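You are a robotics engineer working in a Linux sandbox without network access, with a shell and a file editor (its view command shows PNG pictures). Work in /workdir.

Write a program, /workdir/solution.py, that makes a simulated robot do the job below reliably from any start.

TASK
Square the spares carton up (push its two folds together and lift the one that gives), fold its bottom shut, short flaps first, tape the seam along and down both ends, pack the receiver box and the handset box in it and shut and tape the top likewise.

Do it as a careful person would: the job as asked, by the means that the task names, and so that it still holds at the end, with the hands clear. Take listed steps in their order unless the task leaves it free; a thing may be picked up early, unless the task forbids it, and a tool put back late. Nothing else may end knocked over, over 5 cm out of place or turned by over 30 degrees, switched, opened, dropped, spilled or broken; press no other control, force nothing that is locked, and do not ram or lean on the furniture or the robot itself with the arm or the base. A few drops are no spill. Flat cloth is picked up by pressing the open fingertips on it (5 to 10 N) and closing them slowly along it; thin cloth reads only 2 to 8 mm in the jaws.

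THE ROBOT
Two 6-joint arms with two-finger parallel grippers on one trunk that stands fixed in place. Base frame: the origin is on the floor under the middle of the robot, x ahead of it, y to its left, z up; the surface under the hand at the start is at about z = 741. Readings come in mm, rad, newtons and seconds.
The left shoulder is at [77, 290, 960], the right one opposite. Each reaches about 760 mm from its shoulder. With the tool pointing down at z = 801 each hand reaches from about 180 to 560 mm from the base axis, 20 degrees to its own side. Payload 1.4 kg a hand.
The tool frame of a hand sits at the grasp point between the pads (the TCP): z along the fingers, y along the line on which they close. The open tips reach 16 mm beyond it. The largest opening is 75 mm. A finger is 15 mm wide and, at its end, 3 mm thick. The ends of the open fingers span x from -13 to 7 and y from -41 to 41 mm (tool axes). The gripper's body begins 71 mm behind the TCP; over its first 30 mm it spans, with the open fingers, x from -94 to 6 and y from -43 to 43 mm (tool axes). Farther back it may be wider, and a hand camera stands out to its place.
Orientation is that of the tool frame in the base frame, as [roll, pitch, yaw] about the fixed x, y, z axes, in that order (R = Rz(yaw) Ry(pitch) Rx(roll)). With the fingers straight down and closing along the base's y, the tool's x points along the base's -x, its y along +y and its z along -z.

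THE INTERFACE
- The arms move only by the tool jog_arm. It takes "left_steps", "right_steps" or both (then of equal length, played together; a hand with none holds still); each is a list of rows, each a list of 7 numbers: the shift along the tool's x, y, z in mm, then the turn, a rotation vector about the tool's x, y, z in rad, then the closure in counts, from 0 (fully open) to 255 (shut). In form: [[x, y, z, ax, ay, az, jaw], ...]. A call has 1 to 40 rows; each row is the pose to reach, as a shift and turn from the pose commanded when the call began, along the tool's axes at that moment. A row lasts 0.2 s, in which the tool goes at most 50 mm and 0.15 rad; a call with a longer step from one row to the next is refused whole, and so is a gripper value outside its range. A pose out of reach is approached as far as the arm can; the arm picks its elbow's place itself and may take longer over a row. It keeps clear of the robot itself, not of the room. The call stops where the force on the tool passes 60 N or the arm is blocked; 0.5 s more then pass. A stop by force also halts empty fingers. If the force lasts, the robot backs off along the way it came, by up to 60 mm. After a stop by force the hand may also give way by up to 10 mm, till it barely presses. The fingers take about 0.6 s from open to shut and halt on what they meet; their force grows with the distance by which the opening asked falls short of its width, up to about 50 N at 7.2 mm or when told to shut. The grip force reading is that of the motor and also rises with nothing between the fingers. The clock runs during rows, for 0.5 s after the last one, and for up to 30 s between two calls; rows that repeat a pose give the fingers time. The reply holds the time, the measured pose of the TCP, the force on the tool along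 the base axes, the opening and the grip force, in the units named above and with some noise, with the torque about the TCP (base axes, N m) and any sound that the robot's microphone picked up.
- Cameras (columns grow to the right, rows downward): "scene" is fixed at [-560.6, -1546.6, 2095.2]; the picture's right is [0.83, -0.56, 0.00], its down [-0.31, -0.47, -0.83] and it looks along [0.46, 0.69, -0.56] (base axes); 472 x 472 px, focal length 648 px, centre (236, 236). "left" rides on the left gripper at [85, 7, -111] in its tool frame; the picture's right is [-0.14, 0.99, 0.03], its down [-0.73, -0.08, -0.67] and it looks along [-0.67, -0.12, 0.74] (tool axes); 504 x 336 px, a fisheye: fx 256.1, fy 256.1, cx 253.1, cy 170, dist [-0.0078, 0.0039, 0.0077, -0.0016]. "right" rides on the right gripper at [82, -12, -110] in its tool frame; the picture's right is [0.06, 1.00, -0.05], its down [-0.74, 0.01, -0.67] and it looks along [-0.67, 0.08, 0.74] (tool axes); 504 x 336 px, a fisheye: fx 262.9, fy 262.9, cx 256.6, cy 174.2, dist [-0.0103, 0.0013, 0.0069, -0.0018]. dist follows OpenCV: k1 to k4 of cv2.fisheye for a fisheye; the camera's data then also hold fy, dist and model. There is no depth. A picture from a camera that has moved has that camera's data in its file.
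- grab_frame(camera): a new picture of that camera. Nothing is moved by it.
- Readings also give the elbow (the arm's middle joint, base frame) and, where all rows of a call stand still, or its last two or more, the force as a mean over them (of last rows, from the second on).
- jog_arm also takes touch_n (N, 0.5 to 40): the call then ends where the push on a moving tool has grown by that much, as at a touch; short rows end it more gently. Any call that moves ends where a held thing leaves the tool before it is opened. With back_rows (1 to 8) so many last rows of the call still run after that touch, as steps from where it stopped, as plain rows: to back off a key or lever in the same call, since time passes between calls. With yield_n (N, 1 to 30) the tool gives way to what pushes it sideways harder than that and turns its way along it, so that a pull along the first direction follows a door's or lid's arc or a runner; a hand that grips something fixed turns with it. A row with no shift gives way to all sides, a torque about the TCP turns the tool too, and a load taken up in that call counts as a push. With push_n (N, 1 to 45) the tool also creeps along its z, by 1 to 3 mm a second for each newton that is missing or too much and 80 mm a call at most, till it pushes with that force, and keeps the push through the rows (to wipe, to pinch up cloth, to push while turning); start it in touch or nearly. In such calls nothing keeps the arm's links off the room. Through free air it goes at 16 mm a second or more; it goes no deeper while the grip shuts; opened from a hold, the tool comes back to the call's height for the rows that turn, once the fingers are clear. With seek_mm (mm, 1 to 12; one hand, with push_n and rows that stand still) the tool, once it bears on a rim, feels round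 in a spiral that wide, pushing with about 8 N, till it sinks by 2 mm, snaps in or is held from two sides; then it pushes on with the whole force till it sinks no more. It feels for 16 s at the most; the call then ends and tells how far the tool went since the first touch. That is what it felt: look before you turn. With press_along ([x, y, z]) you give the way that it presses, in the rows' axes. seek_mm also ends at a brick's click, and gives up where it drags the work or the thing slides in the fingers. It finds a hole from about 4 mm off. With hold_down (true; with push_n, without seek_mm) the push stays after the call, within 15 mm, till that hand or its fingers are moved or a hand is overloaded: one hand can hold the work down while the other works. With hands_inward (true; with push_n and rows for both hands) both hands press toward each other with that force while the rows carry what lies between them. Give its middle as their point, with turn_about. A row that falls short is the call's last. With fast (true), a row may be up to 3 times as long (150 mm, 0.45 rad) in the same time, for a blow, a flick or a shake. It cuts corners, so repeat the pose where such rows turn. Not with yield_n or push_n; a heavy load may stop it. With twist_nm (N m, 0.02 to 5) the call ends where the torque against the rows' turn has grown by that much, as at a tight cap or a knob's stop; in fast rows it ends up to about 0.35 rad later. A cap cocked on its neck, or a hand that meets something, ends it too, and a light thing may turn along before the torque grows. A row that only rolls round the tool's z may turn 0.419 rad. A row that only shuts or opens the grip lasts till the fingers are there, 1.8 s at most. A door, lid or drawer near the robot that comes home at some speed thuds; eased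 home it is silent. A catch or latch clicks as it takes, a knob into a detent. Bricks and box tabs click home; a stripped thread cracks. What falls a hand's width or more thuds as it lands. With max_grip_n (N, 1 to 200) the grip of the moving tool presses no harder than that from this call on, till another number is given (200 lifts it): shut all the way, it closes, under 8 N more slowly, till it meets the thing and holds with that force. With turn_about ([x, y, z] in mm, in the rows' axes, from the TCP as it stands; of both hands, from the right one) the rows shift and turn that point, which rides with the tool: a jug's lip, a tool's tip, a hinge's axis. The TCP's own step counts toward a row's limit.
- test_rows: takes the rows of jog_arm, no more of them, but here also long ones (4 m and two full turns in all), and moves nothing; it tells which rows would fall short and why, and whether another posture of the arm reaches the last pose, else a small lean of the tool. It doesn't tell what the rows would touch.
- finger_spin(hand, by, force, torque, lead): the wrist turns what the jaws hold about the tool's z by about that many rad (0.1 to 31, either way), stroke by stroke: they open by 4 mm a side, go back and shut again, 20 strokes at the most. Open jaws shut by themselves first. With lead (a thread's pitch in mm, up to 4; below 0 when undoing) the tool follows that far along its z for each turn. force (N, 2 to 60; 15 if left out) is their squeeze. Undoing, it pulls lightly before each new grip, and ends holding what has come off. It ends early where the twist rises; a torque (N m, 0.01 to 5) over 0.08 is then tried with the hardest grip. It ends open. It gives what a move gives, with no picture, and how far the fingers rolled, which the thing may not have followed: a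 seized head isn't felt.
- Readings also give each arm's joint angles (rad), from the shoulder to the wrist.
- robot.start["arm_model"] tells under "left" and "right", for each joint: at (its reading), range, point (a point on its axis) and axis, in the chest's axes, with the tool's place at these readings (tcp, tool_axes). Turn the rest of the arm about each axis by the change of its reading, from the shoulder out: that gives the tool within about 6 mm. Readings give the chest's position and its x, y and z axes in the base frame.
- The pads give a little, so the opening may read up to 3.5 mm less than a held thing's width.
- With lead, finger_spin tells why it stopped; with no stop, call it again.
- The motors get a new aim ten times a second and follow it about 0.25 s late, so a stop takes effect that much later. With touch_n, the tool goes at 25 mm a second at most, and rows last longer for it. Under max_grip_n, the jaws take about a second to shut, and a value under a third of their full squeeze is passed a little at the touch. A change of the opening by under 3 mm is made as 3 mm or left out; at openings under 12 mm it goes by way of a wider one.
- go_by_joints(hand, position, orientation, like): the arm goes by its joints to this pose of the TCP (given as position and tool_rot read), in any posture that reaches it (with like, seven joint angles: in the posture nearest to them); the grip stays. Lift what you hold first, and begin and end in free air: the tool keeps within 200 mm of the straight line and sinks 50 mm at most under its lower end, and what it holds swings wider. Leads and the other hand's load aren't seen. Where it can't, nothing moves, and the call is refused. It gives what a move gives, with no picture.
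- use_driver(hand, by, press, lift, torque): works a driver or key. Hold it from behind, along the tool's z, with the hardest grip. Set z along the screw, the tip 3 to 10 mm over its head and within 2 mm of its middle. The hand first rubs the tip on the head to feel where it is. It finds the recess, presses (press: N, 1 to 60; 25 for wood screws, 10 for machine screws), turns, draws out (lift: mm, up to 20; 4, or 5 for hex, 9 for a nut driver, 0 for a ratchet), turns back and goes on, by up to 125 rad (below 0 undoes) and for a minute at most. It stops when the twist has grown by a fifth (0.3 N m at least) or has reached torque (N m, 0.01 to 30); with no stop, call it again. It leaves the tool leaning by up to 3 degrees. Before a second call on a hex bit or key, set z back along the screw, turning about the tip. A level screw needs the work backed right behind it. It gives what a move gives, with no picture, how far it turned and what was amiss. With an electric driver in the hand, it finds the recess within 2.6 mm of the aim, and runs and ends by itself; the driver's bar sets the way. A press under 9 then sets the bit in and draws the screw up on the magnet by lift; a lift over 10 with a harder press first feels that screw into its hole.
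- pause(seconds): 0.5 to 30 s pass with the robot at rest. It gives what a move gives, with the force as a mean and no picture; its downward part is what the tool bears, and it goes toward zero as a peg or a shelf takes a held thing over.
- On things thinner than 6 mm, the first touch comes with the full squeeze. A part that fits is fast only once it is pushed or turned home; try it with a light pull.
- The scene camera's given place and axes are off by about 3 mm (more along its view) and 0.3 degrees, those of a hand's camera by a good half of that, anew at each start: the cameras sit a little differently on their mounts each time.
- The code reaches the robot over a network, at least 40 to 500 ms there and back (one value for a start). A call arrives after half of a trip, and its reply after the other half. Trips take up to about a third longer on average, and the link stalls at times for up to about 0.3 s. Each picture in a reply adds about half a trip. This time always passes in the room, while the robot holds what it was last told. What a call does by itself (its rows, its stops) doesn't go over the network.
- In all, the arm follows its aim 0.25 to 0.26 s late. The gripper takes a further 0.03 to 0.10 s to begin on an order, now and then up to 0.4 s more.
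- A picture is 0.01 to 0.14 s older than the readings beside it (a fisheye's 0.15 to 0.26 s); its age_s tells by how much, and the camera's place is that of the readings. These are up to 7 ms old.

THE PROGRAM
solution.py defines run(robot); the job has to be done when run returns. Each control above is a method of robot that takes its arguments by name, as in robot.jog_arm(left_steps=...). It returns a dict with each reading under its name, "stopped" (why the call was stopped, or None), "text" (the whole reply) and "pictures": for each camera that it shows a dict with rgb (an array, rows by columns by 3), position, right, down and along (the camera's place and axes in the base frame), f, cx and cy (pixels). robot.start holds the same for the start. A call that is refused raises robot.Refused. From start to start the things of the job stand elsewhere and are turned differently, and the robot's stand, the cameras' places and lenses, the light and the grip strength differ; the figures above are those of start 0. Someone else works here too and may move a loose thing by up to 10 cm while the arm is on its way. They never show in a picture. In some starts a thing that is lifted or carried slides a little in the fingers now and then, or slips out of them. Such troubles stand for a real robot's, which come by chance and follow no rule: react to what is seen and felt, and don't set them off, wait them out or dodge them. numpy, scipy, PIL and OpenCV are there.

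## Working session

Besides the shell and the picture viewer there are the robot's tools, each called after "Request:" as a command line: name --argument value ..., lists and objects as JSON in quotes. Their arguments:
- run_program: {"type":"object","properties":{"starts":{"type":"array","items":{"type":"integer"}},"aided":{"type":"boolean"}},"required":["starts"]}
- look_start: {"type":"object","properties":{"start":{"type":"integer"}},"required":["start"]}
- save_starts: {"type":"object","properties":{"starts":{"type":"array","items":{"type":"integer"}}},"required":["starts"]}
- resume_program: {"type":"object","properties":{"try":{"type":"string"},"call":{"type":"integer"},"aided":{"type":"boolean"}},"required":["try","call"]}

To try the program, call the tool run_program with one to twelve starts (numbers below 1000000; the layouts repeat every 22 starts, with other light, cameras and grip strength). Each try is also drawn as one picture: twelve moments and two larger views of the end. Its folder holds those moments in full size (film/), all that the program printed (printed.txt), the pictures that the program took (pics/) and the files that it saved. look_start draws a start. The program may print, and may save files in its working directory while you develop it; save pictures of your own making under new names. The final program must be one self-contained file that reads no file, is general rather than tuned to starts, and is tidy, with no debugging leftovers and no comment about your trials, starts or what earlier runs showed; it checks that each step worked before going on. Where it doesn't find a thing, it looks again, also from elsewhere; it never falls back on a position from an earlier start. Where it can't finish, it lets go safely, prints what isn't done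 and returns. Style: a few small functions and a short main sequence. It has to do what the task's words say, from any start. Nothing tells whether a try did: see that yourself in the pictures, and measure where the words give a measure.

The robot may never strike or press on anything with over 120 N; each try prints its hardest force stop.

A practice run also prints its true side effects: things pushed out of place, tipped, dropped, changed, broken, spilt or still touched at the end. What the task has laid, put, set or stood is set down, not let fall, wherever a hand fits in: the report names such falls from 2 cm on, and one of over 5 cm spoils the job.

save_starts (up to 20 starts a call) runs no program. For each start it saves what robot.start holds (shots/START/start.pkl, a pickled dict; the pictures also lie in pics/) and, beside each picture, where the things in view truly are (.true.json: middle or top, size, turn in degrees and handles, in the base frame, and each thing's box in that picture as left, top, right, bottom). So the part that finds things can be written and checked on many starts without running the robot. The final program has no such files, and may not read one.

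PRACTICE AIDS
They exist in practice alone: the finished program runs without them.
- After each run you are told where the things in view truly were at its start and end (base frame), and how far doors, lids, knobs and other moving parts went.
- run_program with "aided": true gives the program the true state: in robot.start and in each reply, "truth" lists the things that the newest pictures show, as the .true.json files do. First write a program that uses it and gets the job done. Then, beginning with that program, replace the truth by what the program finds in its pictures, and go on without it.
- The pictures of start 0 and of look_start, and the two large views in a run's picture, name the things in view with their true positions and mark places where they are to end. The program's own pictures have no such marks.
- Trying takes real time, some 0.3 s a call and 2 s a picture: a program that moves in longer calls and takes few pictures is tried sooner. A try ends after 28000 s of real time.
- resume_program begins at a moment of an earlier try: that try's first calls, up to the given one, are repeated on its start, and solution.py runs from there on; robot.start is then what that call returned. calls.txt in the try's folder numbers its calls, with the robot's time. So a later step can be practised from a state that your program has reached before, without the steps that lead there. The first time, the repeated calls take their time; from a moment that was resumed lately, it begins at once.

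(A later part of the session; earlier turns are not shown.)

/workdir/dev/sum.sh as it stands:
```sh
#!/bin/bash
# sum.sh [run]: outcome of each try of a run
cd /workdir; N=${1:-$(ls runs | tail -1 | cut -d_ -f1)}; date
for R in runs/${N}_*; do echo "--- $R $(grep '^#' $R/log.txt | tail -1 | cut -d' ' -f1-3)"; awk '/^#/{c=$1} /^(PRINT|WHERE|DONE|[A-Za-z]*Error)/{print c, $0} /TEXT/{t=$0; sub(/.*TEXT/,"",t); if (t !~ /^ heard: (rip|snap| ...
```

```bash
cd /workdir && bash dev/sum.sh 091 | cut -c1-200; wc -l dev/*.py | tail -40
```

```text
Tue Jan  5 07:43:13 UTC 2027
--- runs/091_start21 #444 carry 975
#227 put  heard: thud | stopped in row 26 (right hand): the held thing left the tool; the commanded pose is now the measured one
#228 PRINT Trouble: a move was stopped.
#228 WHERE tape:put(rig, right, right.taken_at) put:rig.swing({hand: aim.shifted(max(70, hand.aim.p[2] - aim.p[2 swing:self.move(paths, speed, rest)
#282 PRINT Trouble: the tape gun is out of reach.
#282 WHERE tape:move_gun(rig, GUN_SPOT) move_gun:carry(rig, right, gun, within_reach(right, gun, spot)) carry:take(rig, hand, thing, lambda: aims()[0]) take:rig.swing({hand: looking_at(hand, grip())},
#336 PRINT Trouble: the tape gun is out of reach.
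#336 WHERE tape:move_gun(rig, GUN_SPOT) move_gun:carry(rig, right, gun, within_reach(right, gun, spot)) carry:take(rig, hand, thing, lambda: aims()[0]) take:rig.swing({hand: looking_at(hand, grip())},
#390 PRINT Trouble: the tape gun is out of reach.
#390 WHERE tape:move_gun(rig, GUN_SPOT) move_gun:carry(rig, right, gun, within_reach(right, gun, spot)) carry:take(rig, hand, thing, lambda: aims()[0]) take:rig.swing({hand: looking_at(hand, grip())},
#444 PRINT Trouble: the tape gun is out of reach.
#444 WHERE tape:move_gun(rig, GUN_SPOT) move_gun:carry(rig, right, gun, within_reach(right, gun, spot)) carry:take(rig, hand, thing, lambda: aims()[0]) take:rig.swing({hand: looking_at(hand, grip())},
--- runs/091_start25 #481 see_carton 1104
#241 shove  heard: thud
#245 PRINT Trouble: the carton does not look as it should.
#245 WHERE slide:see_carton(rig) see_carton:raise Trouble("the carton does not look as it should")
#304 PRINT Trouble: the carton does not look as it should.
#304 WHERE slide:see_carton(rig) see_carton:raise Trouble("the carton does not look as it should")
#363 PRINT Trouble: the carton does not look as it should.
#363 WHERE slide:see_carton(rig) see_carton:raise Trouble("the carton does not look as it should")
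#422 PRINT Trouble: the carton does not look as it should.
#422 WHERE slide:see_carton(rig) see_carton:raise Trouble("the carton does not look as it should")
#481 PRINT Trouble: the carton does not look as it should.
#481 WHERE slide:see_carton(rig) see_carton:raise Trouble("the carton does not look as it should")
--- runs/091_start47 #597 release 1491
#336 PRINT Trouble: the handset box does not go in.
#336 WHERE pack:lay_in(rig, box, 2 * before - 1) lay_in:raise Trouble(f"the {box.name} does not go in")
#411 PRINT Trouble: the handset box does not go in.
#411 WHERE pack:lay_in(rig, box, 2 * before - 1) lay_in:raise Trouble(f"the {box.name} does not go in")
#597 DONE
--- runs/091_start50 #396 see_carton 917
#160 PRINT Trouble: the carton does not look as it should.
#160 WHERE tumble:check(turned(), "the carton has not rolled over") turned:return see_carton(rig, lambda share: cuboid(206, depth + sha see_carton:raise Trouble("the carton does not look as it should"
#219 PRINT Trouble: the carton does not look as it should.
#219 WHERE tumble:if not turned(): turned:return see_carton(rig, lambda share: cuboid(206, depth + sha see_carton:raise Trouble("the carton does not look as it should")
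#278 PRINT Trouble: the carton does not look as it should.
#278 WHERE tumble:if not turned(): turned:return see_carton(rig, lambda share: cuboid(206, depth + sha see_carton:raise Trouble("the carton does not look as it should")
#337 PRINT Trouble: the carton does not look as it should.
#337 WHERE tumble:if not turned(): turned:return see_carton(rig, lambda share: cuboid(206, depth + sha see_carton:raise Trouble("the carton does not look as it should")
#396 PRINT Trouble: the carton does not look as it should.
#396 WHERE tumble:if not turned(): turned:return see_carton(rig, lambda share: cuboid(206, depth + sha see_carton:raise Trouble("the carton does not look as it should")
--- runs/091_start60 #431 release 1297
#431 DONE
--- runs/091_start64 #597 release 1516
#397 PRINT Trouble: the tape gun has slipped in the fingers.
#397 WHERE tape:lay_tape(rig, top, seat) lay_tape:check(np.linalg.norm(slip) < 3.2, "the tape gun has slipped 
#484 PRINT Trouble: the tape gun has slipped in the fingers.
#484 WHERE tape:lay_tape(rig, top, seat) lay_tape:check(np.linalg.norm(slip) < 3.2, "the tape gun has slipped 
#597 DONE
--- runs/091_start67 #434 release 1178
#434 DONE
--- runs/091_start70 #643 anchor 1544
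#362 PRINT Trouble: the short flaps stick.
#362 WHERE fold_three_flaps:fold_short_flaps(rig, top) fold_short_flaps:check(not to_do, "the short flaps stick")
#453 PRINT Trouble: the short flaps stick.
#453 WHERE fold_three_flaps:fold_short_flaps(rig, top) fold_short_flaps:check(not to_do, "the short flaps stick")
#544 PRINT Trouble: the short flaps stick.
#544 WHERE fold_three_flaps:fold_short_flaps(rig, top) fold_short_flaps:check(not to_do, "the short flaps stick")
#610 overfold  stops so far: 1, the hardest at 67 N | stopped in row 5 (left hand): the force on the tool passed its limit at 67 N (the readings are from after the stop); the commanded pose is now the
#611 anchor  stops so far: 1, the hardest at 67 N
#611 PRINT Trouble: a move was stopped.
#611 WHERE fold_three_flaps:fold_short_flaps(rig, top) fold_short_flaps:to_do = [hands for hands in to_do if not overfold(*hands)] overfold:rig.move({hand: [press(hand, 90, 10, 4), press(hand, 115, 0,
#613 let_go  stops so far: 1, the hardest at 67 N
#614 let_go  stops so far: 1, the hardest at 67 N
#615 let_go  stops so far: 1, the hardest at 67 N
#616 let_go  stops so far: 1, the hardest at 67 N
#617 look_round  stops so far: 1, the hardest at 67 N
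#620 look_round  stops so far: 1, the hardest at 67 N
#623 look_round  stops so far: 1, the hardest at 67 N
#626 look_round  stops so far: 1, the hardest at 67 N
#629 look_round  stops so far: 1, the hardest at 67 N
#632 look_round  stops so far: 1, the hardest at 67 N
#635 look_round  stops so far: 1, the hardest at 67 N
#638 look_round  stops so far: 1, the hardest at 67 N
#641 look_round  left hand out of reach, approached as far as the arm can: row 14 (row 14: joint 4 at its end (1 is at the shoulder); short by 29.0 mm and 0.052 rad) | stops so far: 1, the hardest at 
#642 anchor  stops so far: 1, the hardest at 67 N
#643 anchor  stops so far: 1, the hardest at 67 N
#643 PRINT Trouble: a move was stopped.
#643 WHERE look_round:views = look(rig, SURVEY[::-1]) look:rig.swing({hand: posture(hand, joints) for hand in hands}, r swing:self.move(paths, speed, rest)
--- runs/091_start74 #574 release 1410
#203 PRINT Trouble: the tape gun has slipped in the fingers.
#203 WHERE tape:lay_tape(rig, top, seat) lay_tape:check(np.linalg.norm(slip) < 3.2, "the tape gun has slipped 
#387 carry  stopped in row 4 (left hand): the held thing left the tool; the commanded pose is now the measured one
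#388 PRINT Trouble: a move was stopped.
#388 WHERE pack:lay_in(rig, box, 2 * before - 1) lay_in:park(rig, box, BESIDE_WORK) park:carry(rig, rig.left, box, free_spot(rig, box, near)) carry:rig.move({hand: hand.aim.shifted(70 * Z)})
#574 DONE
--- runs/091_start78 #430 release 1195
#430 DONE
--- runs/091_start81 #705 anchor 1722
#67 PRINT Trouble: the fingers do not get round the handset box.
#67 WHERE park:carry(rig, rig.left, box, free_spot(rig, box, near)) carry:take(rig, hand, thing, lambda: aims()[0]) take:check(hand.off() < 15, f"the fingers do not get round the {t
#431 PRINT Trouble: the short flaps stick.
#431 WHERE fold_three_flaps:fold_short_flaps(rig, top) fold_short_flaps:check(not to_do, "the short flaps stick")
#522 PRINT Trouble: the short flaps stick.
#522 WHERE fold_three_flaps:fold_short_flaps(rig, top) fold_short_flaps:check(not to_do, "the short flaps stick")
#581 fold_short_f  stops so far: 1, the hardest at 61 N | stopped in row 33 (left hand): the force on the tool passed its limit at 61 N (the readings are from after the stop); the commanded pose is no
#582 anchor  stops so far: 1, the hardest at 61 N
#583 anchor  stops so far: 1, the hardest at 61 N
#583 PRINT Trouble: a move was stopped.
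#583 WHERE fold_three_flaps:fold_short_flaps(rig, top) fold_short_flaps:rig.move(in_turn(both(angle, pitch, force, 54) for angle, pi
#585 let_go  stops so far: 1, the hardest at 61 N
#586 let_go  stops so far: 1, the hardest at 61 N
#587 let_go  stops so far: 1, the hardest at 61 N
#588 let_go  stops so far: 1, the hardest at 61 N
#589 look_round  stops so far: 1, the hardest at 61 N
#592 look_round  stops so far: 1, the hardest at 61 N
#595 look_round  stops so far: 1, the hardest at 61 N
#598 look_round  stops so far: 1, the hardest at 61 N
#601 look_round  stops so far: 1, the hardest at 61 N
#604 look_round  stops so far: 1, the hardest at 61 N
#607 look_round  stops so far: 1, the hardest at 61 N
#610 look_round  stops so far: 1, the hardest at 61 N
#613 look_round  stops so far: 1, the hardest at 61 N
#616 look_round  stops so far: 1, the hardest at 61 N
#619 look_round  stops so far: 1, the hardest at 61 N
#622 look_round  stops so far: 1, the hardest at 61 N
#625 look_round  stops so far: 1, the hardest at 61 N
#628 look_round  stops so far: 1, the hardest at 61 N
#631 look_round  stops so far: 1, the hardest at 61 N
#634 look_round  stops so far: 1, the hardest at 61 N
#637 see_carton  stops so far: 1, the hardest at 61 N
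#640 fold_short_f  stops so far: 1, the hardest at 61 N
#641 fold_short_f  stops so far: 1, the hardest at 61 N
#642 fold_short_f  stops so far: 2, the hardest at 67 N | stopped in row 33 (left hand): the force on the tool passed its limit at 67 N (the readings are from after the stop); the commanded pose is no
#643 anchor  stops so far: 2, the hardest at 67 N
#644 anchor  stops so far: 2, the hardest at 67 N
#644 PRINT Trouble: a move was stopped.
#644 WHERE fold_three_flaps:fold_short_flaps(rig, top) fold_short_flaps:rig.move(in_turn(both(angle, pitch, force, 54) for angle, pi
#646 let_go  stops so far: 2, the hardest at 67 N
#647 let_go  stops so far: 2, the hardest at 67 N
#648 let_go  stops so far: 2, the hardest at 67 N
#649 let_go  stops so far: 2, the hardest at 67 N
#650 look_round  stops so far: 2, the hardest at 67 N
#653 look_round  stops so far: 2, the hardest at 67 N
#656 look_round  stops so far: 2, the hardest at 67 N
#659 look_round  stops so far: 2, the hardest at 67 N
#662 look_round  stops so far: 2, the hardest at 67 N
#665 look_round  stops so far: 2, the hardest at 67 N
#668 look_round  stops so far: 2, the hardest at 67 N
#671 look_round  stops so far: 2, the hardest at 67 N
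#674 look_round  stops so far: 2, the hardest at 67 N
#677 look_round  stops so far: 2, the hardest at 67 N
#680 look_round  stops so far: 2, the hardest at 67 N
#683 look_round  stops so far: 2, the hardest at 67 N
#686 look_round  stops so far: 2, the hardest at 67 N
#689 look_round  stops so far: 2, the hardest at 67 N
#692 look_round  stops so far: 2, the hardest at 67 N
#695 look_round  stops so far: 2, the hardest at 67 N
#698 see_carton  stops so far: 2, the hardest at 67 N
#701 fold_short_f  stops so far: 2, the hardest at 67 N
#702 fold_short_f  stops so far: 2, the hardest at 67 N
#703 fold_short_f  stops so far: 3, the hardest at 67 N | stopped in row 34 (left hand): the force on the tool passed its limit at 66 N (the readings are from after the stop); the commanded pose is no
#704 anchor  stops so far: 3, the hardest at 67 N
#705 anchor  stops so far: 3, the hardest at 67 N
#705 PRINT Trouble: a move was stopped.
#705 WHERE fold_three_flaps:fold_short_flaps(rig, top) fold_short_flaps:rig.move(in_turn(both(angle, pitch, force, 54) for angle, pi
--- runs/091_start85 #429 release 1250
#429 DONE
    33 dev/lib.py
     7 dev/m.py
     2 dev/m_all.py
     6 dev/m_cal.py
    20 dev/m_long.py
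    24 dev/m_square.py
    20 dev/m_tumble.py
   182 dev/motion.py
   135 dev/motion_old.py
    10 dev/plot.py
   155 dev/see.py
    23 dev/sheet.py
    12 dev/t.py
    18 dev/t1.py
    13 dev/t10.py
    17 dev/t11.py
    14 dev/t12.py
    18 dev/t13.py
    25 dev/t14.py
    16 dev/t15.py
    14 dev/t16.py
    18 dev/t17.py
    11 dev/t18.py
    13 dev/t19.py
    16 dev/t2.py
    15 dev/t20.py
    24 dev/t21.py
    12 dev/t22.py
    12 dev/t23.py
    19 dev/t3.py
    16 dev/t4.py
     8 dev/t5.py
    34 dev/t6.py
    39 dev/t7.py
    31 dev/t8.py
    19 dev/t9.py
    31 dev/tapek.py
    61 dev/x1.py
     7 dev/zoom.py
  3182 total
```

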